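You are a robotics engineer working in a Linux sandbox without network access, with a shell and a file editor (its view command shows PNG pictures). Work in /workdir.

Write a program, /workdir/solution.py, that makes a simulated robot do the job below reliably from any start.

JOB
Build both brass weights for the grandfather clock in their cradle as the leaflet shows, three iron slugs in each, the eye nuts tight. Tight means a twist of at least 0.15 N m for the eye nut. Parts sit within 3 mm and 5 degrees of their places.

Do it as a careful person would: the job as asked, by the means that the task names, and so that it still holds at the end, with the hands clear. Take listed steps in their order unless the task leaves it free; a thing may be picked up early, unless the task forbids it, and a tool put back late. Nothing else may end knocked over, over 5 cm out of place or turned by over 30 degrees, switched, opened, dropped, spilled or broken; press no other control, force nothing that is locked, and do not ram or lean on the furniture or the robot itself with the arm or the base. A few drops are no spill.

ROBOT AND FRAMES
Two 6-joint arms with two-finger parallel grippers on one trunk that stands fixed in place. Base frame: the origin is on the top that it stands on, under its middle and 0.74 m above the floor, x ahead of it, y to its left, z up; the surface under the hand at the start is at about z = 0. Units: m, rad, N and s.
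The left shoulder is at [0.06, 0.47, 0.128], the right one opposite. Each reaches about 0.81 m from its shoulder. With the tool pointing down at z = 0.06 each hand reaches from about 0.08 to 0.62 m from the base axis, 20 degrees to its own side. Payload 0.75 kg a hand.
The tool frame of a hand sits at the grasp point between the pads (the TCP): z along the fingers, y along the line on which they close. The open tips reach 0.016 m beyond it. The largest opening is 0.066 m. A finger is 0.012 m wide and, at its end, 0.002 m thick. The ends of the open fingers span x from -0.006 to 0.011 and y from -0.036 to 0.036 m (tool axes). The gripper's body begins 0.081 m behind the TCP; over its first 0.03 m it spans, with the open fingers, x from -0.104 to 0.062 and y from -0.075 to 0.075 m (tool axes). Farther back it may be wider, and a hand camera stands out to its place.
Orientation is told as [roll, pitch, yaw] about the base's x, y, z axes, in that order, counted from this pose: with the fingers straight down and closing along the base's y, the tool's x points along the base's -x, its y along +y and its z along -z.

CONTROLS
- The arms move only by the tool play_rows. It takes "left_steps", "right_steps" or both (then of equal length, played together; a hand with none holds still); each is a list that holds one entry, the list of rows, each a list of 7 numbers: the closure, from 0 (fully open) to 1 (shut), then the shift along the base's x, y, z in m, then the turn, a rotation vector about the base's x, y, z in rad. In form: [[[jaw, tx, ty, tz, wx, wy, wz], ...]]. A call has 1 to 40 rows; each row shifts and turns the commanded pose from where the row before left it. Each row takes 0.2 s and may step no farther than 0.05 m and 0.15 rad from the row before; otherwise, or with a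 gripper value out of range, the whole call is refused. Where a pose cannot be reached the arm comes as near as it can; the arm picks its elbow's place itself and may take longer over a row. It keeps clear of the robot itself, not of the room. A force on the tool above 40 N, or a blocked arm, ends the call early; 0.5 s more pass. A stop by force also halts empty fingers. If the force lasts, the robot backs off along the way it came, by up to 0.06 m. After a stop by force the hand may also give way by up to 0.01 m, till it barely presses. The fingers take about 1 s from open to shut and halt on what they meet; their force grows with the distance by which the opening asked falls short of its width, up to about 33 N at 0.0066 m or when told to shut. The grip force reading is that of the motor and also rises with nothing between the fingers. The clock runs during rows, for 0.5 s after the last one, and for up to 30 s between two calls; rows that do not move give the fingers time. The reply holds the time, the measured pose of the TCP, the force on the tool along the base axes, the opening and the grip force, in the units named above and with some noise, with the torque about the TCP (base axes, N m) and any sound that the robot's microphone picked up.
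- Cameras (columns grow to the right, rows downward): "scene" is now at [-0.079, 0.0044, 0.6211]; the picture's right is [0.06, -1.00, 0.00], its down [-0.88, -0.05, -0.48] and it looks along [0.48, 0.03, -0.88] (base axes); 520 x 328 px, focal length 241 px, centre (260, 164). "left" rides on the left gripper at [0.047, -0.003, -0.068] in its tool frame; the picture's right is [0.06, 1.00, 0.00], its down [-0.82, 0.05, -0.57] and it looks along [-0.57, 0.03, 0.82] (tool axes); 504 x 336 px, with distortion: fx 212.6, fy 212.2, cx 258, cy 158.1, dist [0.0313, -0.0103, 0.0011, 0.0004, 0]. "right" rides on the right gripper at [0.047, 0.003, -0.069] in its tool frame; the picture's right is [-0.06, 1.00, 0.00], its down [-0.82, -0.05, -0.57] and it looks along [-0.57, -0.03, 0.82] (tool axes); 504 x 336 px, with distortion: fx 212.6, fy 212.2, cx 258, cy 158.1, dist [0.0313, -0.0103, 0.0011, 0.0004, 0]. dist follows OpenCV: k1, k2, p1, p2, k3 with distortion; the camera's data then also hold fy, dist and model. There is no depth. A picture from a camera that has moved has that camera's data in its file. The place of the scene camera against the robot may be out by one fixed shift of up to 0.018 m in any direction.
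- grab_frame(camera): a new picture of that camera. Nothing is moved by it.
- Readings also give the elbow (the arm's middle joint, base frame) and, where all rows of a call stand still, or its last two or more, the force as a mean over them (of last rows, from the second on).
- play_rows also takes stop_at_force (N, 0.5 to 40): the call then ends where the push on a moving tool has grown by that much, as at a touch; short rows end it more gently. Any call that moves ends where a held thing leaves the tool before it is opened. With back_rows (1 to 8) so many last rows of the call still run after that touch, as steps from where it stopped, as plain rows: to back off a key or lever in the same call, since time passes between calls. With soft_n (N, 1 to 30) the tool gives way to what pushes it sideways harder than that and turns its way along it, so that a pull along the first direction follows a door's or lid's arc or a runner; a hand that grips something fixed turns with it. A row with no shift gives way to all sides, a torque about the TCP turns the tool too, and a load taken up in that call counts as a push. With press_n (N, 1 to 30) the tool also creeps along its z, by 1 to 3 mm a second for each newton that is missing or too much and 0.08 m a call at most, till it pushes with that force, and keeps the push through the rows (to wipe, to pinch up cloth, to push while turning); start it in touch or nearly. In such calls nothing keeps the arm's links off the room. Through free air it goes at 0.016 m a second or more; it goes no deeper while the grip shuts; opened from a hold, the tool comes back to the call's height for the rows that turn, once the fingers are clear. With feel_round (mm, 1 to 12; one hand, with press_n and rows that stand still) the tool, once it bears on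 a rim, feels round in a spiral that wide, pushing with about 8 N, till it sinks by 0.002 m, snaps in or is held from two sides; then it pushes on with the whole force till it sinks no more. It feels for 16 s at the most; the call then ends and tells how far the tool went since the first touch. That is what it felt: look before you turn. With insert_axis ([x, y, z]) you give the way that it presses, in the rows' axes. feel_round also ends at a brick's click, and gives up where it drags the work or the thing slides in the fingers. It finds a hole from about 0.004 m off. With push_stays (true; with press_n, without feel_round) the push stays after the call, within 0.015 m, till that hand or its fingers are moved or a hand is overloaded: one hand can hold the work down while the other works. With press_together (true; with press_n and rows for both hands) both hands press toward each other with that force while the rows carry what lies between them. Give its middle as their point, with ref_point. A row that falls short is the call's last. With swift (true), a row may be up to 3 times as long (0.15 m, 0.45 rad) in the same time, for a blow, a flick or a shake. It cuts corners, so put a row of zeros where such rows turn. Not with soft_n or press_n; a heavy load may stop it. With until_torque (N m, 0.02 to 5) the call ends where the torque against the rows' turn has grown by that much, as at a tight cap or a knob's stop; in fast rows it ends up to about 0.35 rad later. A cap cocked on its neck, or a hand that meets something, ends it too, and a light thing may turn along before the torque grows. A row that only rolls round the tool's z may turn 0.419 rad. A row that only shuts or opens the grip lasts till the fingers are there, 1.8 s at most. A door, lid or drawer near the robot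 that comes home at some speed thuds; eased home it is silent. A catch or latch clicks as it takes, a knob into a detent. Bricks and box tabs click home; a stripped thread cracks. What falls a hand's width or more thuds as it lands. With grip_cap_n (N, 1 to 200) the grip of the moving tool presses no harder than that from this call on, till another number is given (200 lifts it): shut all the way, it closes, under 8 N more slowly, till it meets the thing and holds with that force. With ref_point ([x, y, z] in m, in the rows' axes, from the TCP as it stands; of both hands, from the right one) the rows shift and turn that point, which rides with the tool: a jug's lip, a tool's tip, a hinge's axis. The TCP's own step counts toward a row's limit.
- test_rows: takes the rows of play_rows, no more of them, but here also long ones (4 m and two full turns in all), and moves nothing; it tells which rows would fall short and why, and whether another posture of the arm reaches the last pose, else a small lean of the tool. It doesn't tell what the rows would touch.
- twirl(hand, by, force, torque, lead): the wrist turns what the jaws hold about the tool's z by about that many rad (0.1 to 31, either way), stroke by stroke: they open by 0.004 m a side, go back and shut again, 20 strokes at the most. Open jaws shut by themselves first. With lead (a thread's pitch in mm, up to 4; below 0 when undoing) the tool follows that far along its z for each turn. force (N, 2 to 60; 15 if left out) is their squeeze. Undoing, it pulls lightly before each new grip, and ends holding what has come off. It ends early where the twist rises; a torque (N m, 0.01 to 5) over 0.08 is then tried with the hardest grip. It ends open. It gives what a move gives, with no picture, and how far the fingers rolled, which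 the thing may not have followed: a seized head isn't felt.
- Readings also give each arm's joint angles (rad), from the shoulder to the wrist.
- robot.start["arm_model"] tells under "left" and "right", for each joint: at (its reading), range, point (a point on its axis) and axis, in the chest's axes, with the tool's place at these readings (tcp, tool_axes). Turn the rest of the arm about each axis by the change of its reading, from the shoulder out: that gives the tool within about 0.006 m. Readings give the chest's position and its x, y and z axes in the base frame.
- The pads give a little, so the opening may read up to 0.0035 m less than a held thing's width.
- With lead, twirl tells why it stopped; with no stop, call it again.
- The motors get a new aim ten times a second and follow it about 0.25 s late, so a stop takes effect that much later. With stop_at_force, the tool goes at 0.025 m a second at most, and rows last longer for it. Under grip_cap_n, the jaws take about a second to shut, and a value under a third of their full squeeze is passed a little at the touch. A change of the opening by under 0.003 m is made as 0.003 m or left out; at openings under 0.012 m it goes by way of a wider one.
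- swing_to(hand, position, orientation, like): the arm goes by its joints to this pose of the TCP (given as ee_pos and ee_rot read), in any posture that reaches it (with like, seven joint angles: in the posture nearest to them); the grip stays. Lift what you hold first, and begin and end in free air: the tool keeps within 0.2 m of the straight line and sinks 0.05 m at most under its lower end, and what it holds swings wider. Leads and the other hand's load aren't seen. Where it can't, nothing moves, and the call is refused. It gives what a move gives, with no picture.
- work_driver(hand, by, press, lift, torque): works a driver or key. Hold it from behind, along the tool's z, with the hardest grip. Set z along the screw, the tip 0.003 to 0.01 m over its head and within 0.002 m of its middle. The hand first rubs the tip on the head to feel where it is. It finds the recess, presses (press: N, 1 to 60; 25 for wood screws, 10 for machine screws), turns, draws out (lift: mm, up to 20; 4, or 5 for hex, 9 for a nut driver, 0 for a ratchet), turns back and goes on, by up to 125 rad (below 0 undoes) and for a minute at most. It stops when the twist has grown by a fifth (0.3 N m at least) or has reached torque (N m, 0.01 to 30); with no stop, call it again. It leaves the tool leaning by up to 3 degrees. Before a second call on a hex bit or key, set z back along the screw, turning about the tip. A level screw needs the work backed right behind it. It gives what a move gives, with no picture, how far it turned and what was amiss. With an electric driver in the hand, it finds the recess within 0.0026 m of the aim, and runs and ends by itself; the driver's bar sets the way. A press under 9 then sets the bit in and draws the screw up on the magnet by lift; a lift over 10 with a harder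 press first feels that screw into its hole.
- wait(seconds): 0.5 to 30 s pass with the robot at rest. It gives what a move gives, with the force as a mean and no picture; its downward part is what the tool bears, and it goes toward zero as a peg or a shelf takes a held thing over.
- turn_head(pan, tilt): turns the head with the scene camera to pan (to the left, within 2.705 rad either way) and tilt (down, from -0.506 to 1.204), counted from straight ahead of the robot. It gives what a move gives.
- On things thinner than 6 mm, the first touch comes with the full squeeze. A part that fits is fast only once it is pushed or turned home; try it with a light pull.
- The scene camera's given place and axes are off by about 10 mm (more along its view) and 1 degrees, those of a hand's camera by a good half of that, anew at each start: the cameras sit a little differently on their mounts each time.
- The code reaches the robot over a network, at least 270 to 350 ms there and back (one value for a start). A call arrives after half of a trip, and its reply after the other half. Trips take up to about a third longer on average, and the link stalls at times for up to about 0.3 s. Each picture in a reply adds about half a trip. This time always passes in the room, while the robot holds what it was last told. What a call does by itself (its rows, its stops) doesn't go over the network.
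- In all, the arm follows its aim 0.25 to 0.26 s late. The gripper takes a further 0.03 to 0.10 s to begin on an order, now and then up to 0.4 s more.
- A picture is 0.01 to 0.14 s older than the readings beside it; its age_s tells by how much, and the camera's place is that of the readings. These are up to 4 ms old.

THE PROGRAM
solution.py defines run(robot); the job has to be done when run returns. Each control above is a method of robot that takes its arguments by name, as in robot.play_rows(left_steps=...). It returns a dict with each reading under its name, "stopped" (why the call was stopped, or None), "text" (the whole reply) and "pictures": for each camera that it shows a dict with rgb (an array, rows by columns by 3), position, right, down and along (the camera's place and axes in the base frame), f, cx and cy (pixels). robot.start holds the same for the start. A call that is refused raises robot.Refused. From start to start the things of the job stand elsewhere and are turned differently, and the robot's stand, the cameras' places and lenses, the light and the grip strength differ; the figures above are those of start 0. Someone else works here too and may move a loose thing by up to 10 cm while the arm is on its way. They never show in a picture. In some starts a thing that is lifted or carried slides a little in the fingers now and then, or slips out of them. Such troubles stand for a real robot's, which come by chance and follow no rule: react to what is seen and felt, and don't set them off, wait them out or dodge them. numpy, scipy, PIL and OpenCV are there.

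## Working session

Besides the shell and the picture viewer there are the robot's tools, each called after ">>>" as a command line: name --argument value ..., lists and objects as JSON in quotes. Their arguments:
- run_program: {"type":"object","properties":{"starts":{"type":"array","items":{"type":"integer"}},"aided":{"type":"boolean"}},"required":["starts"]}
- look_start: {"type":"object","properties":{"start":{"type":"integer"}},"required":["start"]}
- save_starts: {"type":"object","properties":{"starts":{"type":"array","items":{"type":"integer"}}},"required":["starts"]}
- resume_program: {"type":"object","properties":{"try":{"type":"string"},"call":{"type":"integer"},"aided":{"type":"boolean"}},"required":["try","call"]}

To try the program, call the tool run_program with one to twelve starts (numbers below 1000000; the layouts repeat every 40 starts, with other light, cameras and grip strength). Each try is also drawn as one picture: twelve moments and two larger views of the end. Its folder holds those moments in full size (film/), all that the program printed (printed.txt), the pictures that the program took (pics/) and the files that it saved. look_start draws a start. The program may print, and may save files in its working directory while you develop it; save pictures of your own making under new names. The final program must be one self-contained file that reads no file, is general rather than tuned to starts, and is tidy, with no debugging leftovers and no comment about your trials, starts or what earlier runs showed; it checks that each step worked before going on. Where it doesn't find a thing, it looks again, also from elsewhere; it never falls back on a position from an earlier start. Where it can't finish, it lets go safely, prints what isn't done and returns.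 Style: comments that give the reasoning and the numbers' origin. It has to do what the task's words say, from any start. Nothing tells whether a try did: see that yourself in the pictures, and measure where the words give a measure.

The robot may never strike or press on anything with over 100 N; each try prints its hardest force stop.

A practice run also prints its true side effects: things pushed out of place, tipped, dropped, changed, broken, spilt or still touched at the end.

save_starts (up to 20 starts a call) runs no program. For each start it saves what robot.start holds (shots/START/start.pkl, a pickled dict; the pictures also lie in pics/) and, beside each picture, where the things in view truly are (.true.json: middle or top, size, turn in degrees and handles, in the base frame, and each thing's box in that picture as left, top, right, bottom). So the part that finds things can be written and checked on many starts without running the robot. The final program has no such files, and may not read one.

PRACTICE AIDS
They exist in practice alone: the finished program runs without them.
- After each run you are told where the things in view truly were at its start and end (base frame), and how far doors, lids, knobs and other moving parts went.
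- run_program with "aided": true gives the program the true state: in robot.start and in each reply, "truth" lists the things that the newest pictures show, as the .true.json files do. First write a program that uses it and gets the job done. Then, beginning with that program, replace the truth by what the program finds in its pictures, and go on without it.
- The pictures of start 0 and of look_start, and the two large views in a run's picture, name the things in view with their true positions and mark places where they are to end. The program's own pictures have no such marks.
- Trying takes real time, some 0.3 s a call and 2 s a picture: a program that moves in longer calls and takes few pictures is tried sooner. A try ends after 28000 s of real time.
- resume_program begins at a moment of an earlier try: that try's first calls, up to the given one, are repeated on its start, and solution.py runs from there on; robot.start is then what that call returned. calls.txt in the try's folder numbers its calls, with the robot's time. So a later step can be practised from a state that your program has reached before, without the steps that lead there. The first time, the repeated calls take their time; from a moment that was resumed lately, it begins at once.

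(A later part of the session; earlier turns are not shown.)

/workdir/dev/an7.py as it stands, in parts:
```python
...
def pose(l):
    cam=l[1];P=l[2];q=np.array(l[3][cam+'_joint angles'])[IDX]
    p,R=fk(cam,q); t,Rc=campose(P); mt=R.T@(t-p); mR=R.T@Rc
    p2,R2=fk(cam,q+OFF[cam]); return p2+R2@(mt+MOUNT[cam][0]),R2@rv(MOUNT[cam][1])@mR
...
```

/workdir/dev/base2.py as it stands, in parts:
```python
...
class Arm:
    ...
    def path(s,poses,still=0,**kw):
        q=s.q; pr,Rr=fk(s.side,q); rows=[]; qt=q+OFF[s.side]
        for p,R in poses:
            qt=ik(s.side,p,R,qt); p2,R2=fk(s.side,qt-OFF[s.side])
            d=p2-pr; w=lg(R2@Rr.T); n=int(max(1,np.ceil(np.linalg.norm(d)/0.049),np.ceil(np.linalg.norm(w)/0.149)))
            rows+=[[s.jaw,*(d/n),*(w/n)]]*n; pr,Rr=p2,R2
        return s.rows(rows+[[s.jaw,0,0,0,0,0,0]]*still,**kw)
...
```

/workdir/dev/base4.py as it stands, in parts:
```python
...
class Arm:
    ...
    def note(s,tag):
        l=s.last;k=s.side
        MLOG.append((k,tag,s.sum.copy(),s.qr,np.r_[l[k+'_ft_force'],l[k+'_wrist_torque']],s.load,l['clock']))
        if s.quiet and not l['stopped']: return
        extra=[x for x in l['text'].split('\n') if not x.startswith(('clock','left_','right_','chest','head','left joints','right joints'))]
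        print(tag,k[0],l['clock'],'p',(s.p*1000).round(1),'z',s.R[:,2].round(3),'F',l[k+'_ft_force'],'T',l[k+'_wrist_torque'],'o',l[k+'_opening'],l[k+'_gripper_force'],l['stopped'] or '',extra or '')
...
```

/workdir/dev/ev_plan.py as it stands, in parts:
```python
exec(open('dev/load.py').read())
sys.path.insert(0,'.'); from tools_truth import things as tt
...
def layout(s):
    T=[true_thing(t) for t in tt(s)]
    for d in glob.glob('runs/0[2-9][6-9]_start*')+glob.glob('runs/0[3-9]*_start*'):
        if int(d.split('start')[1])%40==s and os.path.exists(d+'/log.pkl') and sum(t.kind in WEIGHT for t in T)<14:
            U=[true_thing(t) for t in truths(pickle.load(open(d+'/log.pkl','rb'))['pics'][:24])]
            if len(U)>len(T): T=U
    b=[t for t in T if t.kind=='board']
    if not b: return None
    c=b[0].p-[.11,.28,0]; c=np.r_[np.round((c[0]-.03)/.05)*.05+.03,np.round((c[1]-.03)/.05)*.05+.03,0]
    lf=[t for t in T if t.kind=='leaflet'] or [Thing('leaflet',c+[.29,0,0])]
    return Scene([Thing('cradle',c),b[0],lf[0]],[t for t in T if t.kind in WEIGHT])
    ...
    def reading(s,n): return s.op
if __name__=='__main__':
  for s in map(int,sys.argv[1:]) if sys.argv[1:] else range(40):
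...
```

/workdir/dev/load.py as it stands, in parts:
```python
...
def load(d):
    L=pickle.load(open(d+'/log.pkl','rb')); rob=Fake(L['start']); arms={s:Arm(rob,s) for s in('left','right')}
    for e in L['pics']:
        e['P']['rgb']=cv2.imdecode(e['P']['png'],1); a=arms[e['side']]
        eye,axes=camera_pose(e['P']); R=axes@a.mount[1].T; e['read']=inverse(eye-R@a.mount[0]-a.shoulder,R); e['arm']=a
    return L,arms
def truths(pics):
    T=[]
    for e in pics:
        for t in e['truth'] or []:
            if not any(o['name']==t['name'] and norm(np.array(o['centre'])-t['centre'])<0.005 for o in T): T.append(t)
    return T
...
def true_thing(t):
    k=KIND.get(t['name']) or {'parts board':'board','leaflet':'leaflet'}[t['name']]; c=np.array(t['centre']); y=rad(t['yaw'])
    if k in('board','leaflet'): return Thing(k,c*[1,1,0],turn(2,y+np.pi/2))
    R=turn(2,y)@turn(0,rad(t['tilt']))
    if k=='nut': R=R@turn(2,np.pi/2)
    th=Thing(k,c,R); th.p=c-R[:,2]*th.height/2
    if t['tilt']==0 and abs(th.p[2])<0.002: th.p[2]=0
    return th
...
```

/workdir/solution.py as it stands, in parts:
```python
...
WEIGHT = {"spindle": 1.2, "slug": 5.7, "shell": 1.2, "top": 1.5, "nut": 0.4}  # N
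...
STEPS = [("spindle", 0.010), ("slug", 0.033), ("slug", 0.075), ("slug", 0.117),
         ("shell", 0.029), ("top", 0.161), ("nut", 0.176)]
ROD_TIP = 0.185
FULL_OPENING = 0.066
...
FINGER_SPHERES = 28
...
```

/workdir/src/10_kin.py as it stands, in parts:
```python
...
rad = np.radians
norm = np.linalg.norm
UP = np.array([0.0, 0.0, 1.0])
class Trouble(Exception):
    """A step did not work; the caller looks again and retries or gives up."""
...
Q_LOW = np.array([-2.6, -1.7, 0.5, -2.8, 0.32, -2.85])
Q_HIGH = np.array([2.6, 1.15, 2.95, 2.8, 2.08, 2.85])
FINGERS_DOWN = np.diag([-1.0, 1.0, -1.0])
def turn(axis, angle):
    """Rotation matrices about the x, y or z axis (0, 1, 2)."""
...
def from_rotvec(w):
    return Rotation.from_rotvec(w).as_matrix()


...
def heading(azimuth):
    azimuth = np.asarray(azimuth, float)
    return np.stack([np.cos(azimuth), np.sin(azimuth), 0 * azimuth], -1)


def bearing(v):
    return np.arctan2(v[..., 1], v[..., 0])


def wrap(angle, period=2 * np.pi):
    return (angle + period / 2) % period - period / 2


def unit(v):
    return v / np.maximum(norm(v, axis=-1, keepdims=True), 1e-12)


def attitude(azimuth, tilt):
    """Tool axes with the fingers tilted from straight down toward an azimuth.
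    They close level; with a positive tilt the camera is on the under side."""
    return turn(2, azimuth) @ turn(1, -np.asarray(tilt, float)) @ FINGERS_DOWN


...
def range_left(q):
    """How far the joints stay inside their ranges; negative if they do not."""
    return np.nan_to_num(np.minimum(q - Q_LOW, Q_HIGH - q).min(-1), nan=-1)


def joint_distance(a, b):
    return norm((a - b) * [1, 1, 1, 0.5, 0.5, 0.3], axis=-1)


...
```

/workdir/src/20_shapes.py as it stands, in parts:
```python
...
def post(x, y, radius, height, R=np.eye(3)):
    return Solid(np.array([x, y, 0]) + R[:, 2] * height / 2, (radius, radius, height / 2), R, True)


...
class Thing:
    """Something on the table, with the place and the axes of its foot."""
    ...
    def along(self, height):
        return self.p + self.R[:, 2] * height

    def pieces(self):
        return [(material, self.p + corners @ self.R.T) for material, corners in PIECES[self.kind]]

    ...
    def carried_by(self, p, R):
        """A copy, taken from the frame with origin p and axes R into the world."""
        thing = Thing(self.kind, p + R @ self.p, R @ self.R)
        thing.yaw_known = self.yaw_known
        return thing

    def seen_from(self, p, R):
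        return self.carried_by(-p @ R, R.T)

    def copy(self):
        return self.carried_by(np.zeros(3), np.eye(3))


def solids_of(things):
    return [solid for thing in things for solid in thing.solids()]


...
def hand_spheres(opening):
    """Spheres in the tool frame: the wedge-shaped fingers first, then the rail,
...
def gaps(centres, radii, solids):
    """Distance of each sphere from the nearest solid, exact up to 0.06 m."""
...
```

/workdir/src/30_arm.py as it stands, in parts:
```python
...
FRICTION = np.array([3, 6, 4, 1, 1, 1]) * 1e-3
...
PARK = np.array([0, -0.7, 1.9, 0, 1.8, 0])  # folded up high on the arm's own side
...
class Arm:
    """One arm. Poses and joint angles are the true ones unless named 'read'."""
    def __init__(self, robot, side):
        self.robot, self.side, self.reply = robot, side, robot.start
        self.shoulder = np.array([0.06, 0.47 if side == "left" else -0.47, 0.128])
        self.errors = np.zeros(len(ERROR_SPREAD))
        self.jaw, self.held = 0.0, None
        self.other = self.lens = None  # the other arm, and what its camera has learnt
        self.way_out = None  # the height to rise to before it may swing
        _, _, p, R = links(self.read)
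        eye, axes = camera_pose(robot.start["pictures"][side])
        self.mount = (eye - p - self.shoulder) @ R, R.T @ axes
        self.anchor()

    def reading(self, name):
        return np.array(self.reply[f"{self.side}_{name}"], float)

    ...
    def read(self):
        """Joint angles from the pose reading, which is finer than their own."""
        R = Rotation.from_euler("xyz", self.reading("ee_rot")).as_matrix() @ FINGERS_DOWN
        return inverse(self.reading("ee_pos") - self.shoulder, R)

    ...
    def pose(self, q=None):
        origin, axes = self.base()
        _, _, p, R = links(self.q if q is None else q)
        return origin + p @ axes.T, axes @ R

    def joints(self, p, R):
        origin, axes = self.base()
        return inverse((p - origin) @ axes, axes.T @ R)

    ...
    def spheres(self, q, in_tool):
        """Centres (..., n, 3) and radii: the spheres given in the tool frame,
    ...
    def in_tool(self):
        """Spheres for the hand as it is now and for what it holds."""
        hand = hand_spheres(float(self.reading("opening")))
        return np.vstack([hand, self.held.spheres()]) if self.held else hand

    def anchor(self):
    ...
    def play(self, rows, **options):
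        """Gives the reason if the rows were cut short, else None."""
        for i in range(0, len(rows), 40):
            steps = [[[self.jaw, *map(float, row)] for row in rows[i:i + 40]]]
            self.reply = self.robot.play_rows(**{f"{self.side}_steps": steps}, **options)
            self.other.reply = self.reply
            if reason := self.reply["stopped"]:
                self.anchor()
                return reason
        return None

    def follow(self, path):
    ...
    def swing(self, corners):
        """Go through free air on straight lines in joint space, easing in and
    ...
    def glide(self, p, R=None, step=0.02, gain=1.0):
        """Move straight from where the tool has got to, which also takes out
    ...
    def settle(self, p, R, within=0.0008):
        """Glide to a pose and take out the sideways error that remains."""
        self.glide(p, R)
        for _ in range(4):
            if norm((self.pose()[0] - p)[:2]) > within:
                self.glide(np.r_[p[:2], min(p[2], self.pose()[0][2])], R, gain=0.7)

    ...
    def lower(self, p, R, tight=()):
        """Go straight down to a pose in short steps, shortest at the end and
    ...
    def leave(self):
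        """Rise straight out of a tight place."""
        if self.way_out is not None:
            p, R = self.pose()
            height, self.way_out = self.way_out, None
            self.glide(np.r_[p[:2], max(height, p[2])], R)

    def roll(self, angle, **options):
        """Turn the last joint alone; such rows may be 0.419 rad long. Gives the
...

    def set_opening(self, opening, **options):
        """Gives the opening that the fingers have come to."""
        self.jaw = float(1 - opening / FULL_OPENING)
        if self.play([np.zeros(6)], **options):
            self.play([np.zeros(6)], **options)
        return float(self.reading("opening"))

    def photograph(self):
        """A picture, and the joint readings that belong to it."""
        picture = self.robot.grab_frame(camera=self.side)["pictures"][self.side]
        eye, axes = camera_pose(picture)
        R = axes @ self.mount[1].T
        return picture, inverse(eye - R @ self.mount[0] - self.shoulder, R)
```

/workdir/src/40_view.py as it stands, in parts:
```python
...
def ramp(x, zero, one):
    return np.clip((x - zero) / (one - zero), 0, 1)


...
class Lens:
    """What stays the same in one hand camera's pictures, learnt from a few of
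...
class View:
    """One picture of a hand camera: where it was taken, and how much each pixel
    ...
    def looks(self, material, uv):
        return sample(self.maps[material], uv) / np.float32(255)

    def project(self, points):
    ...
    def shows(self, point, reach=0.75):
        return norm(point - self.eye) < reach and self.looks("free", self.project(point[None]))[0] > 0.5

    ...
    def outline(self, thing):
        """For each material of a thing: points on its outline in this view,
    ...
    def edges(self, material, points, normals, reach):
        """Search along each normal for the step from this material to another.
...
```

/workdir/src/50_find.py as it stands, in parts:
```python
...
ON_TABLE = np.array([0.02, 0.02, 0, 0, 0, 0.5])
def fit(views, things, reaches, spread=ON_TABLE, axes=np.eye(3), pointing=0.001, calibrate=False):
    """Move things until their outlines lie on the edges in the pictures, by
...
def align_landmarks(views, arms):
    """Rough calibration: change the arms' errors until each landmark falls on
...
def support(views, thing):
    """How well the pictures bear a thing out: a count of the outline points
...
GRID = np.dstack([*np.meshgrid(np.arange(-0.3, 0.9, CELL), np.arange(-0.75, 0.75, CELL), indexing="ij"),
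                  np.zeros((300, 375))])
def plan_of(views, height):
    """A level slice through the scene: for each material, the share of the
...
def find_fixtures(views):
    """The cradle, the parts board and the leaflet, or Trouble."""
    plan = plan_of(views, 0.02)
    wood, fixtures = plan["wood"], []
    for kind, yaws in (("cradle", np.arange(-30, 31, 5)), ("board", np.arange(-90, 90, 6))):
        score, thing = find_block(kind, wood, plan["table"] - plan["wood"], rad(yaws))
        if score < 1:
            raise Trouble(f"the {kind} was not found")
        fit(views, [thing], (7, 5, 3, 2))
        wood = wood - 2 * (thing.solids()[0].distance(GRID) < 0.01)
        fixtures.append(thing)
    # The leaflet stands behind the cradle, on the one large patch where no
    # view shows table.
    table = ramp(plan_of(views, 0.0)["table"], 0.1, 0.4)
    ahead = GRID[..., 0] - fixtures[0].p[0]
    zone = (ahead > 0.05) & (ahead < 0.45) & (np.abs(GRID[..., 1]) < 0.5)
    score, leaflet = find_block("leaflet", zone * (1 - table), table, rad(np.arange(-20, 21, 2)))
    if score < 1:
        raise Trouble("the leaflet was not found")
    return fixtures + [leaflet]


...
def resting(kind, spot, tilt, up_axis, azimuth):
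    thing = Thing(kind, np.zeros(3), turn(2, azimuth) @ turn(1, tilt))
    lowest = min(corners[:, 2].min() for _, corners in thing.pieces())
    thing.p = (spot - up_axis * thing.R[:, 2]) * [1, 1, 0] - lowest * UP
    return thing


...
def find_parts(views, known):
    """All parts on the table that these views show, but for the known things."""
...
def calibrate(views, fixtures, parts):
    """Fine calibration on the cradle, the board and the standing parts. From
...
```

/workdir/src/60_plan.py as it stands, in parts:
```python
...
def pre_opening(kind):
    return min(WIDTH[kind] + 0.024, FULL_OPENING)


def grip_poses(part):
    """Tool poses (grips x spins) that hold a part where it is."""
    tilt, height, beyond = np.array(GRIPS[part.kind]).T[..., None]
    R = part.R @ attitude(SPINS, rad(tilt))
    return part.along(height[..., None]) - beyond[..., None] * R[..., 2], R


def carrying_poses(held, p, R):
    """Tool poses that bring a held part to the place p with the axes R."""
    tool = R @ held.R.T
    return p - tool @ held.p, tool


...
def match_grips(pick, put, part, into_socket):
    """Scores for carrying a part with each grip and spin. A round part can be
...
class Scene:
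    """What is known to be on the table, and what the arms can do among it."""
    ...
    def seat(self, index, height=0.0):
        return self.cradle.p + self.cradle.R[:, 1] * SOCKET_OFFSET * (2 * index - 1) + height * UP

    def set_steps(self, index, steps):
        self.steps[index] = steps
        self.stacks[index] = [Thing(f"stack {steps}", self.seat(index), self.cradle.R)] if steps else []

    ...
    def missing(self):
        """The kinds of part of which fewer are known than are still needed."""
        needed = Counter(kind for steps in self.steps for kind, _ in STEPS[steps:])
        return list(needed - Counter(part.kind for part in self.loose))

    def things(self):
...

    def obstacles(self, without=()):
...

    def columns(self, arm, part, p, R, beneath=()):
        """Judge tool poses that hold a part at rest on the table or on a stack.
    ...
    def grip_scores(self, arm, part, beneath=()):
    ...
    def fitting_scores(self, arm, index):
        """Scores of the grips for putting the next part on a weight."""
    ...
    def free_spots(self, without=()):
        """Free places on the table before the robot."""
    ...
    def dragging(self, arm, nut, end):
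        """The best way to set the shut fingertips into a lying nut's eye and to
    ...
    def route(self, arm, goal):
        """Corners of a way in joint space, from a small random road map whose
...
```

```bash
cd /workdir; python - <<'EOF'
def sub(f,a,b,n=1):
    s=open(f).read(); assert s.count(a)>=1,(f,a); open(f,'w').write(s.replace(a,b) if n==0 else s.replace(a,b,n))
f='/workdir/src/30_arm.py'
sub(f,'''        hand = hand_spheres(float(self.reading("opening")))
        return np.vstack([hand, self.held.spheres()]) if self.held else hand
''','''        if self.held:
            return np.vstack([hand_spheres(float(self.reading("opening"))), self.held.spheres()])
        return hand_spheres((1 - self.jaw) * FULL_OPENING)
''')
EOF
cat > src/70_job.py <<'EOF'


# ------------------------------------------------------------------- the job
# Poses (x, y, z, azimuth, tilt) from which the left hand photographs the table;
# the right hand takes their mirror images. In this order the arm stays above
# all that can stand on the table, and the wrist turns enough to show its errors.
SURVEY = [(0.25, 0.2, 0.24, -120, 30), (0.15, 0.55, 0.33, -105, -15), (0.55, 0.35, 0.33, -150, -30),
          (0.15, 0.1, 0.28, 120, -45), (0.35, 0.3, 0.33, -165, -45), (0.2, 0.15, 0.28, -150, -45),
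          (0.25, 0.35, 0.28, -105, -45), (0.1, 0.05, 0.24, -15, -15), (0.3, 0.25, 0.33, 90, 0),
          (0.6, 0.4, 0.33, 120, -45), (0.35, 0.3, 0.33, 75, -15), (0.35, 0.3, 0.33, 45, 15)]
SEARCH_SPOTS = np.array([(x, y, 0) for x, ys in ((-0.02, (-0.2, 0.2)), (0.25, (-0.5, -0.25, 0, 0.25, 0.5)),
                                                 (0.5, (-0.45, -0.15, 0.15, 0.45))) for y in ys])
# How high a part's foot is when it meets the socket, the rod or the slugs.
ENTRY = {"spindle": CRADLE_TOP, "slug": ROD_TIP, "shell": 0.159, "top": ROD_TIP, "nut": ROD_TIP}
NUT_START = 0.182  # the foot of a nut whose countersink rests on the rod
THIN_WALL_GRIP = 15  # N, for the shells
# The twist that is put on a nut beyond the wrist's friction (N m): twice what
# the job asks, and short of the 0.45 at which the eye prises the fingers open.
TIGHT = 0.3
MOST_TROUBLES = 25


class Job:
    def __init__(self, robot):
        self.robot, self.scene = robot, None
        self.arms = left, right = [Arm(robot, side) for side in ("left", "right")]
        left.other, right.other = right, left
        self.slack_nuts = {}  # those that are on a rod but not yet tight, by weight
        self.last_seen = np.zeros(3)  # where a search for missing parts begins

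    # Moving and looking.
    def go(self, arm, goal):
        arm.leave()
        if not arm.held:
            arm.jaw = 0.0
        way = self.scene.route(arm, goal)
        if way is None:
            raise Trouble(f"the {arm.side} arm finds no free way")
        arm.swing(way)

    def park(self, arm):
        if joint_distance(arm.q, PARK) > 0.15:
            self.go(arm, PARK)

    def view(self, arm):
        """A picture in which what the fingers and the other arm hide is marked."""
        view = View(arm, *arm.photograph())
        own, other = (np.c_[a.spheres(a.q, hand_spheres(float(a.reading("opening"))))] for a in (arm, arm.other))
        view.screens = np.vstack([own[:FINGER_SPHERES * (arm.jaw > 0)], other])
        return view

    def observe(self, arm, viewpoints, count=1, apart=np.pi):
        """Take pictures from the best of these viewpoints that are near at hand.
        Their azimuths are spread out, modulo the angle 'apart'."""
        (q, azimuth, score), views = viewpoints, []
        for _ in range(count + 3):
            if len(views) == count or score.max(initial=0) <= 0:
                break
            best = (score / (1 + 0.15 * joint_distance(q, arm.q))).argmax()
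            like = np.abs(wrap(azimuth - azimuth[best], apart))
            if self.scene.route(arm, q[best]) is None:
                score = score * (joint_distance(q, q[best]) > 0.5)
                continue
            self.go(arm, q[best])
            views.append(self.view(arm))
            score = score * ramp(like, 0, apart / 3)
        return views

    # Knowing where the parts are.
    def survey(self):
        """Photograph the table, calibrate the arms on it and find all on it."""
        for arm in self.arms:
            arm.swing([arm.q - 0.2 * np.eye(6)[1], PARK])  # up by the shoulder first
        shots = []
        for turned in (0, 12):
            for arm, mirror in zip(self.arms, (1, -1)):
                for x, y, z, azimuth, tilt in SURVEY:
                    q = arm.joints(np.array([x, mirror * y, z]), attitude(rad(mirror * azimuth), rad(tilt)))
                    arm.swing([np.clip(q + rad(turned) * np.eye(6)[5], Q_LOW, Q_HIGH)])
                    shots.append((arm, *arm.photograph()))
                arm.swing([PARK])
                arm.lens = Lens([picture for taker, picture, _ in shots if taker is arm])
            views = [View(*shot) for shot in shots]
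            agreement = align_landmarks(views, self.arms)
            fixtures = find_fixtures(views)
            if fixtures and agreement > 0.6:
                parts = find_parts(views, fixtures)
                calibrate(views, fixtures, parts)
                self.scene = Scene(fixtures, parts, plan_of(views, 0.0)["table"] > 0.6)
                return
        raise Trouble("the cradle and what stands round it were not found")

    def lose(self, part):
        """Forget a part, and keep clear of where it may be until it is found."""
        self.scene.loose = [other for other in self.scene.loose if other is not part]
        self.last_seen = part.p * [1, 1, 0]
        self.scene.doubtful.append(post(*part.p[:2], 0.13, part.height))

    def gone(self, views):
        """The loose parts in whose place the pictures show bare table."""
        def bare(view, part):
            core = part.pieces()[0][1].mean(0) + 0.004 * np.vstack([np.eye(3), -np.eye(3)])
            return view.shows(core[0], 0.45) and view.looks("table", view.project(core)).mean() > 0.8

        return [part for part in self.scene.loose if any(bare(view, part) for view in views)]

    def search(self):
        """Look for missing parts, from where the last one was lost outward."""
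        scene = self.scene
        spots = sorted(SEARCH_SPOTS, key=lambda spot: norm(spot - self.last_seen))
        for spot in [self.last_seen] + spots:
            arm = self.arms[int(spot[1] < 0)]
            self.park(arm.other)
            views = self.observe(arm, scene.viewpoints(arm, spot[None], (50, 65, 80), (0.3, 0.35)), 3, 2 * np.pi)
            scene.loose = [part for part in scene.loose if part not in self.gone(views)]
            scene.loose += find_parts(views, scene.things())
            if not scene.missing():
                scene.doubtful = []
                return
        self.last_seen = SEARCH_SPOTS[np.argmax(norm(SEARCH_SPOTS - self.last_seen, axis=1))] / 2
        raise Trouble(f"nowhere to be seen: {', '.join(scene.missing())}")

    def locate(self, view, part, reaches):
        """Refine a loose part's place, and make sure that nothing has gone."""
        seen = part.copy()
        round_part = part.upright and part.kind != "nut"
        fit([view], [seen], reaches, ON_TABLE * [1, 1, 1, 1, 1, not round_part], pointing=0.0003)
        count, share = support([view], seen)
        lost = [other for other in self.gone([view]) if other is not part] + [part] * int(count < 12 or share < 0.5)
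        part.p, part.R = (part.p, part.R) if part in lost else (seen.p, seen.R)
        for thing in lost:
            self.lose(thing)
        if lost:
            raise Trouble(f"a {lost[0].kind} is not where it was")

    def look_at(self, arm, part):
        self.park(arm.other)
        points = np.array([part.along(0.01), part.along(0.7 * part.height)])
        for view in self.observe(arm, self.scene.viewpoints(arm, points, (35, 50, 65), (0.17, 0.21, 0.26), [part])):
            self.locate(view, part, (14, 8, 4, 2, 2))

    # Handling parts.
    def pick(self, arm, part, rate):
        """Take a part off the table. 'rate' turns the scores of its grips there
        into scores for the whole way that it is to go."""
        scene = self.scene
        self.look_at(arm, part)
        rating = rate(scene.grip_scores(arm, part))
        if rating.max() <= 0:
            raise Trouble(f"a {part.kind} cannot be reached after all")
        grip = np.unravel_index(rating.argmax(), rating.shape)
        p, R = (array[grip] for array in grip_poses(part))
        rise = scene.columns(arm, part, p, R)[1]
        self.go(arm, arm.joints(p + rise * UP, R))
        arm.way_out = p[2] + rise
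        view = self.view(arm)
        if part.kind != "spindle" and view.shows(part.along(0.8 * part.height)):
            self.locate(view, part, (8, 4, 2, 2))
            p, R = (array[grip] for array in grip_poses(part))
        if pre_opening(part.kind) < FULL_OPENING:
            arm.set_opening(pre_opening(part.kind))
        arm.settle(p + (rise - 0.006) * UP, R, 0.0015)
        left = arm.lower(p, R)
        if left > 0.003:
            self.lose(part)
            raise Trouble(f"the fingers met something on their way to a {part.kind}")
        before = arm.pose()
        arm.set_opening(0, grip_cap_n=THIN_WALL_GRIP if part.kind == "shell" else 200)
        # The pads draw the part into the plane midway between them.
        held = part.seen_from(*before)
        gripped = held.along(GRIPS[part.kind][grip[0]][1]) * [1, 0, 1]
        held.R = from_rotvec(np.cross(held.R[:, 2], unit(held.R[:, 2] * [1, 0, 1]))) @ held.R
        held.p = gripped - held.R[:, 2] * GRIPS[part.kind][grip[0]][1]
        arm.held = held
        scene.loose.remove(part)
        self.check_hold(arm)
        arm.leave()
        self.check_hold(arm)

    def holds(self, arm):
        """The pads give by up to 0.0035 m on the wide parts."""
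        width = WIDTH[arm.held.kind]
        return max(width - 0.006, 0.002) < arm.reading("opening") < width + 0.003

    def check_hold(self, arm):
        if not self.holds(arm):
            raise Trouble(f"the {arm.held.kind} is not between the fingers")

    def release(self, arm):
        """Let go, rise and open wide. Gives the part as it was left."""
        part, arm.held = arm.held.carried_by(*arm.pose()), None
        arm.set_opening(pre_opening(part.kind), grip_cap_n=200)
        arm.leave()
        if arm.jaw > 0:
            arm.set_opening(FULL_OPENING)
        return part

    def measure(self, arm, views, references=()):
        """Find how the held part lies in the fingers, and where the references
        are against it. The pads fix it along the tool's y, but it may have slid
        and swivelled between them."""
        p, R = arm.pose()
        part, references = arm.held.carried_by(p, R), [thing.copy() for thing in references]
        cocking = 0.1 if part.kind == "nut" else 0.02
        spread = [(0.005, 0.0007, 0.005, cocking, 0.15, cocking)] + [
            (0.0004, 0.0004, 0.0003, 0, 0, 0) if thing.kind == "cradle" else (0.001, 0.001, 0.0003, 0.006, 0.006, 0)
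            for thing in references]
        axes = [R] + [np.eye(3)] * len(references)
        if views:
            fit(views, [part], (14, 9, 5), spread[0], R)
        views = views + [self.view(arm)]
        fit(views, [part] + references, (6, 4, 3, 2, 2), spread, axes, pointing=0.002)
        count, share = support(views, part)
        if count < 15 or share < 0.4:
            raise Trouble(f"the {part.kind} in the hand cannot be made out")
        arm.held = part.seen_from(p, R)
        return references

    def placing(self, arm, spot, yaws, beneath=()):
        """The best yaw for standing the held part on a spot: the score, the
        yaw, and the rise above the tool's pose there."""
        p, R = carrying_poses(arm.held, spot, turn(2, yaws))
        score, rise = self.scene.columns(arm, Thing(arm.held.kind, spot), p, R, beneath)
        best = score.argmax()
        return score[best], yaws[best], rise[best]

    def find_boss(self, arm, index):
        """Hold a spindle up for the other camera, which sees the square boss
        under the disc from the side. Its outline tells the yaw."""
        scene = self.scene
        for height in (0.17, 0.13, 0.09, 0.05):
            q = arm.joints(*carrying_poses(arm.held, scene.seat(index, height), turn(2, SPINS)))
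            room = scene.room(arm, np.nan_to_num(q), arm.in_tool(), [arm.other.q])
            score = np.minimum(range_left(q) / 0.2, ramp(room, 0.01, 0.03)) - 0.1 * np.abs(np.nan_to_num(q[:, 3]))
            if score.max() > 0.5:
                break
        self.go(arm, q[score.argmax()])
        boss = arm.held.carried_by(*arm.pose()).along(0.007)
        viewpoints = scene.viewpoints(arm.other, boss[None], (0, 6, 12), (0.15, 0.18, 0.22))
        views = self.observe(arm.other, viewpoints, 3, np.pi / 2)
        self.measure(arm, views)
        spindle = arm.held.carried_by(*arm.pose())
        spindle.R = spindle.R @ turn(2, boss_yaw(views, spindle))
        spindle.yaw_known = True
        arm.held = spindle.seen_from(*arm.pose())

    def put_on(self, arm, index):
        """Add the held part to a weight."""
        scene, (kind, height) = self.scene, STEPS[self.scene.steps[index]]
        if kind == "spindle" and not arm.held.yaw_known:
            self.find_boss(arm, index)
        height = NUT_START if kind == "nut" else height
        yaws = bearing(scene.cradle.R[:, 0]) + SPINS[::9 if kind == "spindle" else 1]
        beneath, target = scene.beneath(index), scene.seat(index, height)
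        self.park(arm.other)
        score, yaw, rise = self.placing(arm, target, yaws, beneath)
        if score <= 0:
            return self.set_aside(arm)
        p, R = carrying_poses(arm.held, target, turn(2, yaw))
        self.go(arm, arm.joints(p + rise * UP, R))
        self.check_hold(arm)
        arm.way_out = p[2] + rise
        # The other camera looks along the line on which the fingers close, so
        # that it sees what the hand's own camera cannot judge.
        part = arm.held.carried_by(*arm.pose())
        points = np.array([part.along(0.01), Thing(kind, target).along(0.7 * part.height)])
        q, azimuth, score = scene.viewpoints(
            arm.other, points, (12, 22, 32, 42), np.array([0.16, 0.19, 0.23, 0.28]) + 0.3 * np.ptp(points[:, 2]),
            beneath + [scene.cradle], arm.joints(p + np.outer([0, rise / 2], UP), R))
        score = score * (0.3 + np.abs(heading(azimuth) @ R[:, 1]))
        views = self.observe(arm.other, (q, azimuth, score), 2 if kind in ("spindle", "nut") else 1)
        seen = self.measure(arm, views, [scene.cradle] + scene.stacks[index])[-1]
        shift = seen.along(ENTRY[kind]) - beneath[0].along(ENTRY[kind])
        target = target + shift * [1, 1, 0]
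        if self.placing(arm, target, np.array([yaw]), beneath)[0] <= -0.2:
            raise Trouble(f"the {kind} has slid too far in the fingers")
        p, R = carrying_poses(arm.held, target, turn(2, yaw))
        arm.settle(p + (ENTRY[kind] + 0.014 - height) * UP, R)
        left = arm.lower(p, R, [ENTRY[kind] - height])
        self.check_hold(arm)
        if left > (0.0015 if kind == "nut" else 0.0025):
            raise Trouble(f"the {kind} stuck {1000 * left:.0f} mm above its place")
        part = self.release(arm)
        self.confirm([self.view(taker) for taker in self.arms], part, target)
        scene.set_steps(index, scene.steps[index] + 1)
        if kind == "nut":
            self.slack_nuts[index] = part

    def confirm(self, views, part, target):
        """Check in these pictures that a part has stayed in its place."""
        part.p = target.copy()
        fit(views, [part], (4, 3, 2), (0.0015, 0.0015, 0.003, 0.02, 0.02, 0.2 * (part.kind == "nut")))
        if support(views, part)[1] < 0 or norm(part.p - target) > 0.004:
            self.lose(part)
            raise Trouble(f"the {part.kind} did not stay in its place")

    # Making parts reachable.
    def staging_spot(self, part, reach):
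        """A free spot from which a part can go on to the weights, and which
        scores well by 'reach'. Gives the score and the spot."""
        scene, kind = self.scene, part.kind
        steps = [step for step, (its_kind, _) in enumerate(STEPS) if its_kind == kind]
        later = scene.later(steps[-1])
        later.loose = [other for other in scene.loose if other is not part]
        seats = [index for index in (0, 1) if scene.steps[index] <= steps[-1]]
        fitting = {(arm, index): later.fitting_scores(arm, index) for arm in self.arms for index in seats}
        spots = scene.free_spots([part])
        spots = spots[norm(spots - part.p, axis=1) > 0.1]
        best = -1, None
        for spot in sorted(spots, key=lambda spot: norm(spot - scene.cradle.p + [0.13, 0, 0]))[:120:2]:
            placed = Thing(kind, spot)
            score = reach(placed)
            if score > best[0]:
                picks = {arm: later.grip_scores(arm, placed) for arm in self.arms}
                onward = min((max(match_grips(picks[arm], fitting[arm, index], placed, kind == "spindle").max()
                                  for arm in self.arms) for index in seats), default=1)
                best = max(best, (min(score, max(onward, 0.01)), spot), key=lambda option: option[0])
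            if best[0] > 0.7:
                break
        return best

    def set_aside(self, arm):
        """Stand the held part on a free spot of the table."""
        self.park(arm.other)
        part = arm.held.carried_by(*arm.pose())
        score, spot = self.staging_spot(part, lambda placed: self.placing(arm, placed.p, SPINS)[0])
        if score <= 0:
            raise Trouble(f"there is no room to put the {part.kind} down")
        _, yaw, rise = self.placing(arm, spot, SPINS)
        p, R = carrying_poses(arm.held, spot, turn(2, yaw))
        self.go(arm, arm.joints(p + rise * UP, R))
        self.check_hold(arm)
        arm.way_out = p[2] + rise
        arm.lower(p - 0.002 * UP, R)
        part = self.release(arm)
        part.p, part.R = part.p * [1, 1, 0], turn(2, bearing(part.R[:, 0]))
        self.scene.loose.append(part)

    def relay(self, part):
        """Move a part to where it is easier to take. Gives whether it could."""
        scene = self.scene
        if part.kind == "nut" and not part.upright:
            return self.drag(part)
        picks = {arm: scene.grip_scores(arm, part) for arm in self.arms}
        for arm in sorted(self.arms, key=lambda arm: -picks[arm].max()):
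            if picks[arm].max() > 0:
                def rate(pick, placed):
                    return match_grips(pick, scene.grip_scores(arm, placed), part, False)

                score, spot = self.staging_spot(part, lambda placed: rate(picks[arm], placed).max())
                if score > 0.02:
                    self.pick(arm, part, lambda pick: rate(pick, Thing(part.kind, spot)))
                    self.set_aside(arm)
                    return True
        return False

    def drag(self, nut):
        """Where the open fingers have no room beside a lying nut, their shut
        tips still fit into its eye. Drawn along, it turns to trail behind them."""
        scene = self.scene
        eye = nut.along(RING_MIDDLE) * [1, 1, 0]
        fitting = {(arm, index): scene.fitting_scores(arm, index)
                   for arm in self.arms for index in (0, 1) if scene.steps[index] == len(STEPS) - 1}
        solids, options = scene.obstacles([nut]), []
        for end in scene.free_spots([nut]):
            if 0.06 < norm(end - eye) < 0.17:
                way = eye + np.outer(np.linspace(0, 1, 8), end - eye) + 0.01 * UP
                room = np.minimum(gaps(way, np.zeros(1), solids), 0.045)
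                if (np.diff(room) > -0.001).all():
                    lying = resting("nut", end, rad(103), RING_MIDDLE + 0.006, bearing(end - eye))
                    others = copy.copy(scene)
                    others.loose = [part for part in scene.loose if part is not nut]
                    onward = max((match_grips(others.grip_scores(arm, lying), put, lying, False).max()
                                  for (arm, _), put in fitting.items()), default=1)
                    options.append((max(onward, 0.05) - norm(end - eye), end, lying))
        plans = [(scene.dragging(arm, nut, end)[0], value, arm, end, lying)
                 for value, end, lying in sorted(options, key=lambda option: -option[0])[:24] for arm in self.arms]
        plans = [plan for plan in plans if plan[0] > 0]
        if not plans:
            return False
        _, _, arm, end, lying = max(plans, key=lambda plan: min(plan[0], 0.6) + plan[1])
        self.look_at(arm, nut)
        score, p, R = scene.dragging(arm, nut, end)
        if score <= 0:
            raise Trouble("a nut cannot be reached after all")
        self.go(arm, arm.joints(p + 0.07 * UP, R))
        arm.way_out = p[2] + 0.07
        arm.set_opening(0.001)
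        arm.settle(p + 0.025 * UP, R)
        arm.lower(p + 0.0005 * UP, R)
        shift = end - nut.along(RING_MIDDLE) * [1, 1, 0]
        for share in np.linspace(0, 1, int(norm(shift) / 0.02) + 2)[1:]:
            arm.glide(p + share * shift + 0.0005 * UP, R, step=0.007)
        nut.p, nut.R = lying.p, lying.R
        arm.leave()
        return True

    # The nuts.
    def screwing_pose(self, index, nut):
        """The arm and its joint angles with the fingertips astride the top of the
        eye, as near to upright as it reaches, and a stroke ahead of the wrist."""
        wire = self.scene.seat(index, NUT_START - 0.003 + RING_MIDDLE + RING_RADIUS)
        for tilt in rad(np.arange(0, 25, 3)):
            for arm in sorted(self.arms, key=lambda arm: norm(arm.shoulder - wire)):
                R = attitude(bearing(wire - arm.shoulder), tilt)
                p = wire - 0.003 * R[:, 2]
                q = arm.joints(p + np.outer([0, 0.04], UP), R)
                if range_left(q).min() > 0.08:
                    across = nut.R[:, 0] @ R
                    q[:, 5] += np.arctan2(-across[0], across[1])
                    q[:, 5] += wrap(q[0, 5] + 1.1, np.pi) - 1.1 - q[0, 5]
                    return arm, q
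        raise Trouble("no arm reaches the nut from above")

    def tighten(self, index):
        """Run a nut down its thread by half turns, after which the flat eye lies
        between the fingers as before. It takes six turns to the top."""
        nut = self.slack_nuts[index]
        arm, (low, high) = self.screwing_pose(index, nut)
        self.park(arm.other)
        self.go(arm, high)
        p, R = arm.pose(low)
        arm.way_out = p[2] + 0.04
        arm.settle(p + 0.034 * UP, R)
        arm.lower(p, R)
        free = twist = 0.0
        for _ in range(24):
            arm.settle(p, arm.pose(np.r_[low[:5], arm.goal[5]])[1])
            arm.set_opening(0.01)  # gently first, so that the eye turns flat to the pads
            if not 0.002 < arm.set_opening(0) < 0.009:
                arm.set_opening(FULL_OPENING)
                raise Trouble("the nut's eye is not between the fingers")
            end = min(arm.q[5] + np.pi, 1.9)
            if arm.roll(end - arm.q[5], until_torque=0.2):
                while (twist := arm.twist() - free) < TIGHT and arm.q[5] < end + 0.7:
                    arm.roll(0.12)
            else:
                free = min(free or 1.0, arm.twist())
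            nut.R = turn(2, bearing(arm.pose()[1][:, 1]))
            arm.set_opening(0.046)
            if twist >= TIGHT:
                break
            if arm.roll(-np.pi):
                arm.roll(end - np.pi - arm.q[5])
        else:
            raise Trouble("the nut does not get tight")
        arm.leave()
        del self.slack_nuts[index]
        print(f"Nut {index + 1} took {twist:.2f} N m.")

    # The order of work.
    def advance(self):
        """Put on one more part in the leaflet's order, or make that possible."""
        scene, step = self.scene, min(self.scene.steps)
        kind = STEPS[step][0]
        seats = [index for index in (0, 1) if scene.steps[index] == step]
        puts = {(arm, index): scene.fitting_scores(arm, index) for arm in self.arms for index in seats}

        def rate(pick, part, arm, index):
            return match_grips(pick, puts[arm, index], part, kind == "spindle")

        holder = next((arm for arm in self.arms if arm.held), None)
        if holder:
            if holder.held.kind != kind:
                return self.set_aside(holder)
            return self.put_on(holder, max(seats, key=lambda index: puts[holder, index].max()))
        parts = [part for part in scene.loose if part.kind == kind]
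        options = []
        for part in parts:
            for arm in self.arms:
                pick = scene.grip_scores(arm, part)
                options += [(rate(pick, part, arm, index).max(), part, arm, index) for index in seats]
        # Slugs that the growing stacks would hem in go first.
        later = scene.later(4)
        hemmed = [part for part in parts if kind == "slug"
                  and max(later.grip_scores(arm, part).max() for arm in self.arms) < 0.5]
        for some, least in ((hemmed, GOOD_ENOUGH), (parts, 0.4), (parts, GOOD_ENOUGH)):
            usable = [option for option in options if option[1] in some and option[0] > least]
            if usable:
                _, part, arm, index = max(usable, key=lambda option: option[0])
                self.pick(arm, part, lambda pick: rate(pick, part, arm, index))
                return self.put_on(arm, index)
            if (least == GOOD_ENOUGH or kind == "nut") and any(self.relay(part) for part in some):
                return None
        neighbours = sorted((norm(other.p - part.p), n) for n, other in enumerate(scene.loose)
                            for part in parts if other.kind != kind)
        if not any(self.relay(scene.loose[n]) for distance, n in neighbours if distance < 0.2):
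            for part in parts:
                self.lose(part)
            raise Trouble(f"no {kind} can be reached")
        return None

    def recover(self):
        """After a failed step: give up a part that is no longer held, and rise."""
        for arm in self.arms:
            if arm.held and not self.holds(arm):
                self.lose(arm.held.carried_by(*arm.pose()))
                opening, arm.held = pre_opening(arm.held.kind), None
                arm.set_opening(opening, grip_cap_n=200)
            arm.leave()

    def build(self):
        scene, troubles, failed = self.scene, 0, False
        while min(scene.steps) < len(STEPS) or self.slack_nuts:
            try:
                if failed:
                    self.recover()
                failed = False
                if self.slack_nuts:
                    self.tighten(next(iter(self.slack_nuts)))
                elif scene.missing() and not any(arm.held for arm in self.arms):
                    self.search()
                else:
                    self.advance()
            except Trouble as trouble:
                print(f"Trying again, as {trouble}.")
                troubles, failed = troubles + 1, True
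                if troubles > MOST_TROUBLES:
                    raise

    def finish(self):
        """Put down what is still held, and take the hands out of the way."""
        for arm in self.arms:
            try:
                self.recover()
                if arm.held:
                    self.set_aside(arm)
                self.park(arm)
            except (Trouble, self.robot.Refused) as trouble:
                print(f"The {arm.side} arm stays where it is, as {trouble}.")

    def report(self):
        for index in (0, 1):
            steps = self.scene.steps[index] if self.scene else 0
            lacking = [kind for kind, _ in STEPS[steps:]] + ["tightening"] * (index in self.slack_nuts)
            print(f"Weight {index + 1}: " + (f"not done: {', '.join(lacking)}." if lacking else "done."))


def run(robot):
    job = Job(robot)
    try:
        job.survey()
        job.build()
    except (Trouble, robot.Refused) as trouble:
        print(f"Giving up, as {trouble}.")
    if job.scene:
        job.finish()
    job.report()
EOF
python - <<'EOF'
def sub(f,a,b,n=1):
    s=open(f).read(); assert s.count(a)>=1,(f,a); open(f,'w').write(s.replace(a,b) if n==0 else s.replace(a,b,n))
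f='/workdir/src/30_arm.py'
sub(f,'''    def set_opening(self''','''    def twist(self):
        """The torque that the wrist has to overcome to roll on, friction included."""
        return abs(self.reading("wrist_torque") @ self.pose()[1][:, 2])

    def set_opening(self''')
f='/workdir/src/50_find.py'
sub(f,'''"""The cradle, the parts board and the leaflet, or Trouble."""''','''"""The cradle, the parts board and the leaflet, or None."""''')
sub(f,'''            raise Trouble(f"the {kind} was not found")
''','''            return None
''')
sub(f,'''    if score < 1:
        raise Trouble("the leaflet was not found")
    return fixtures + [leaflet]
''','''    return fixtures + [leaflet] if score >= 1 else None
''')
open(f,'a').write('''

def boss_yaw(views, spindle):
    """How far a spindle's square boss is turned from its present axes: the yaw
    at which the boss's outline meets the edges best in these side views."""
    yaws, scores = rad(np.arange(0, 90, 1.5)), []
    for yaw in yaws:
        turned, score = Thing("spindle", spindle.p, spindle.R @ turn(2, yaw)), 0.0
        for view in views:
            for material, points, normals in view.outline(turned):
                boss = (points - turned.p) @ turned.R[:, 2] < 0.0142
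                for side in (normals[:, 0] > 0.8, normals[:, 0] < -0.8):
                    if (boss & side).any():
                        miss, strength = view.edges(material, points[boss & side], normals[boss & side], 4)
                        score += (strength / (1 + (miss / 1.2)**2)).mean()
        scores.append(score)
    if max(scores) < 1.5:
        raise Trouble("the spindle's boss cannot be made out")
    return yaws[ndimage.gaussian_filter1d(scores, 1.5, mode="wrap").argmax()]
''')
EOF
cat > dev/mock.py <<'EOF'
# kinematic mock with painted pictures, for logic tests only
exec(open('dev/load.py').read())
sys.path.insert(0,'.'); from tools_truth import things as tt
import os,traceback
def layout(s):
    T=[true_thing(t) for t in tt(s)]
    for d in glob.glob('runs/0[2-9][6-9]_start*')+glob.glob('runs/0[3-9]*_start*'):
        if int(d.split('start')[1])%40==s and os.path.exists(d+'/log.pkl') and sum(t.kind in WEIGHT for t in T)<14:
            U=[true_thing(t) for t in truths(pickle.load(open(d+'/log.pkl','rb'))['pics'][:24])]
            if len(U)>len(T): T=U
    b=[t for t in T if t.kind=='board']
    if not b: return None
    c=b[0].p-[.11,.28,0]; c=np.r_[np.round((c[0]-.03)/.05)*.05+.03,np.round((c[1]-.03)/.05)*.05+.03,0]
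    lf=[t for t in T if t.kind=='leaflet'] or [Thing('leaflet',c+[.29,0,0])]
    return [Thing('cradle',c),b[0],lf[0]],[t for t in T if t.kind in WEIGHT]
COL={'brass':(200,160,50),'iron':(60,62,64),'steel':(200,200,205),'wood':(130,85,55),'hole':(25,18,12),'paper':(230,230,230)}
class Mock:
    class Refused(Exception): pass
    def __init__(s,n):
        s.fix,s.parts=layout(n); s.sh={'left':np.array([.06,.47,.128]),'right':np.array([.06,-.47,.128])}
        s.pose={'left':(np.array([.31,.17,.25]),attitude(0.,0.)),'right':(np.array([.33,-.11,.22]),attitude(0.,0.))}
        s.op={'left':.066,'right':.066}; s.held={'left':None,'right':None}; s.clock=0; s.n=0; s.tq=0.12; s.turns={}; s.worst=(1,None)
        ax=np.array([[0,1,0],[-.82,0,-.57],[-.57,0,.82]]).T; u,_,v=np.linalg.svd(ax); s.mount=(np.array([.047,0,-.0685]),u@v)
        s.start=s.reply(); s.start['pictures']={k:s.pic(k) for k in s.pose}
    def reply(s,stop=None):
        r={'stopped':stop,'clock':s.clock}
        for k,(p,R) in s.pose.items():
            r[k+'_ee_pos']=p.copy(); r[k+'_ee_rot']=Rotation.from_matrix(R@FINGERS_DOWN).as_euler('xyz'); r[k+'_opening']=s.op[k]; r[k+'_joint angles']=np.zeros(7); r[k+'_wrist_torque']=[0,0,s.tq]
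        return r
    def swing_to(s,**k): return s.reply()
    def pic(s,k):
        p,R=s.pose[k]; eye=p+R@s.mount[0]; A=R@s.mount[1]; m=np.zeros((336*2,504*2,3),np.uint8)
        u,v=np.meshgrid((np.arange(0,1008,4)+1.5-.5)/2,(np.arange(0,672,4)+1.5-.5)/2); d=np.dstack([(u-258)/212.6,(v-158)/212.6,u*0+1])@A.T
        g=eye-d*(eye[2]/np.minimum(d[...,2:],-1e-6)); c=s.fix[0].p
        tab=(g[...,0]>-.2)&(g[...,0]<c[0]+.45)&(np.abs(g[...,1])<.7)
        m[:]=np.kron(np.where(tab[...,None],np.uint8([85,130,105]),np.uint8([190,180,170])),np.ones((4,4,1),np.uint8))
        P=[(mat,C) for t in s.fix+s.parts for mat,C in t.pieces()]
        def key(x):
            mat,C=x; c=C.mean(0); return -(round(norm((c-eye)[:2])/.03)*1.0)+{'wood':-100,'hole':-99,'steel':0.0,'iron':.1}.get(mat,.2 if c[2]>.04 else -.05)+c[2]*.1
        for mat,C in sorted(P,key=key):
            L=(C-eye)@A
            if L[:,2].max()<.02: continue
            uv=L[:,:2]/np.maximum(L[:,2:],.005)*212.6+[258,158]
            cv2.fillConvexPoly(m,np.int32(np.clip(cv2.convexHull(np.float32(uv))*2+.5,-2e4,2e4)*16),COL[mat],cv2.LINE_8,4)
        m=cv2.GaussianBlur(cv2.resize(m,(504,336),interpolation=cv2.INTER_AREA),(0,0),.6); m[250:,:130]=20; m[250:,380:]=20
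        return dict(rgb=m,position=eye,right=A[:,0],down=A[:,1],along=A[:,2],f=212.6,fy=212.6,cx=258,cy=158)
    def grab_frame(s,camera): s.clock+=.6; s.n+=1; return {'pictures':{camera:s.pic(camera)}}
    def play_rows(s,**kw):
        k='left' if 'left_steps' in kw else 'right'; rows=kw[k+'_steps'][0]; s.clock+=.9+.2*len(rows); s.n+=1
        assert 1<=len(rows)<=40
        for r in rows:
            r=np.array(r); assert np.isfinite(r).all() and norm(r[1:4])<=.05 and 0<=r[0]<=1,r
            p,R=s.pose[k]; assert norm(r[4:])<=.15 or (norm(r[4:])<.419 and abs(unit(r[4:])@R[:,2])>.999),r
            want=(1-r[0])*.066; h=s.held[k]
            if h and want>s.op[k]: s.held[k]=h=None; s.tq=.12
            if not h and want<s.op[k]:
                s.op[k]=want
                for t in s.parts:
                    tip=p+.005*R[:,2]; a=np.clip((tip-t.p)@t.R[:,2],0,t.height); ring=t.kind=='nut' and t.p[2]>.1 and a>.03; w=.004 if ring else WIDTH[t.kind]
                    if t.kind=='nut' and want>0 and want<.002 and norm(t.along(RING_MIDDLE)[:2]-p[:2])<.06: s.dragged=t
                    elif norm(t.along(a)-tip)<.012 and want<w and (t.p[2]<.05 or t.kind=='nut'): s.held[k]=h=(t,t.seen_from(p,R),ring); s.op[k]=w; break
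            if not h: s.op[k]=want
            p2,R2=p+r[1:4],from_rotvec(r[4:])@R; s.pose[k]=p2,R2
            if getattr(s,'dragged',None) and want<.002 and p[2]<.02 and norm(r[1:3])>.003:
                t=resting('nut',(p2+.016*R2[:,2])*[1,1,0],rad(103),.033,bearing(r[1:4])+.15); s.dragged.p,s.dragged.R=t.p,t.R
            if h and not h[2]: t=h[1].carried_by(p2,R2); h[0].p,h[0].R=t.p,t.R
            if h and h[2]:
                a=r[4:]@R[:,2]; s.turns[h[0]]=n=s.turns.get(h[0],0)+a; s.tq=.12+max(0,n-37.7)*.42; h[0].p[2]=.182-min(n,37.7)/6283
                if s.tq>.32 and 'until_torque' in kw: return s.reply('torque')
            H=hand_spheres(s.op[k]); g=gaps(p2+H[:,:3]@R2.T,H[:,3],solids_of([t for t in s.fix+s.parts if norm(t.middle-p2)>.1 and norm(t.middle-p2)<.4])+[TABLE])[FINGER_SPHERES:].min()
            if g<s.worst[0]: s.worst=(round(g,4),s.n)
        return s.reply()
if __name__=='__main__':
    UNCARRIED=0; FRICTION=FRICTION*0
    for k in WEIGHT: WEIGHT[k]=0
    if os.environ.get('FAST'):
        def survey(self):
            for a in self.arms:
                a.swing([PARK]); a.lens=Lens([self.robot.pic(a.side)]); a.lens.free[:]=True; a.lens.free[245:,:135]=False; a.lens.free[245:,375:]=False
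            c=self.robot.fix[0].p; g=GRID
            self.scene=Scene([t.copy() for t in self.robot.fix],[t.copy() for t in self.robot.parts],(g[...,0]>-.2)&(g[...,0]<c[0]+.45)&(np.abs(g[...,1])<.7))
        Job.survey=survey
    for name in ('relay','drag','search','set_aside'):
        def wrapf(f,name=name):
            def g(self,*a):
                r=f(self,*a); print(' ',name,getattr(a[0],'kind','') if a else '',r,end=';'); return r
            return g
        setattr(Job,name,wrapf(getattr(Job,name)))
    for n in map(int,sys.argv[1:]):
        if layout(n) is None or len(layout(n)[1])<14: print(n,'incomplete'); continue
        t0=time.time(); m=Mock(n); print('layout',n,end=' ')
        try: run(m)
        except Exception: traceback.print_exc()
        off=max(min(norm((t.p-m.fix[0].p-[0,y,0])[:2]) for y in(-.06,.06)) for t in m.parts)
        print('  clock',int(m.clock),'calls',m.n,'cpu',int(time.time()-t0),'off %.4f'%off,'worst',m.worst,flush=True)
EOF
FAST=1 OMP_NUM_THREADS=1 timeout 500 python dev/mock.py 0 2>&1 | tail -40
```

```text
layout 0   set_aside  None;  set_aside  None;  relay slug True;Trying again, as the left arm finds no free way.
Trying again, as the left arm finds no free way.
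Trying again, as the left arm finds no free way.
Trying again, as the left arm finds no free way.
Trying again, as the left arm finds no free way.
Trying again, as the left arm finds no free way.
Trying again, as the left arm finds no free way.
Trying again, as the left arm finds no free way.
Trying again, as the left arm finds no free way.
Trying again, as the left arm finds no free way.
Trying again, as the left arm finds no free way.
Trying again, as the left arm finds no free way.
Trying again, as the left arm finds no free way.
Trying again, as the left arm finds no free way.
Trying again, as the left arm finds no free way.
Trying again, as the left arm finds no free way.
Trying again, as the left arm finds no free way.
Trying again, as the left arm finds no free way.
Trying again, as the left arm finds no free way.
Trying again, as the left arm finds no free way.
Trying again, as the left arm finds no free way.
Trying again, as the left arm finds no free way.
Trying again, as the left arm finds no free way.
Trying again, as the left arm finds no free way.
Trying again, as the left arm finds no free way.
Trying again, as the left arm finds no free way.
Giving up, as the left arm finds no free way.
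  set_aside  None;Weight 1: not done: slug, slug, slug, shell, top, nut.
Weight 2: not done: slug, slug, slug, shell, top, nut.
  clock 346 calls 158 cpu 197 off 0.4172 worst (np.float64(0.0172), 80)
```

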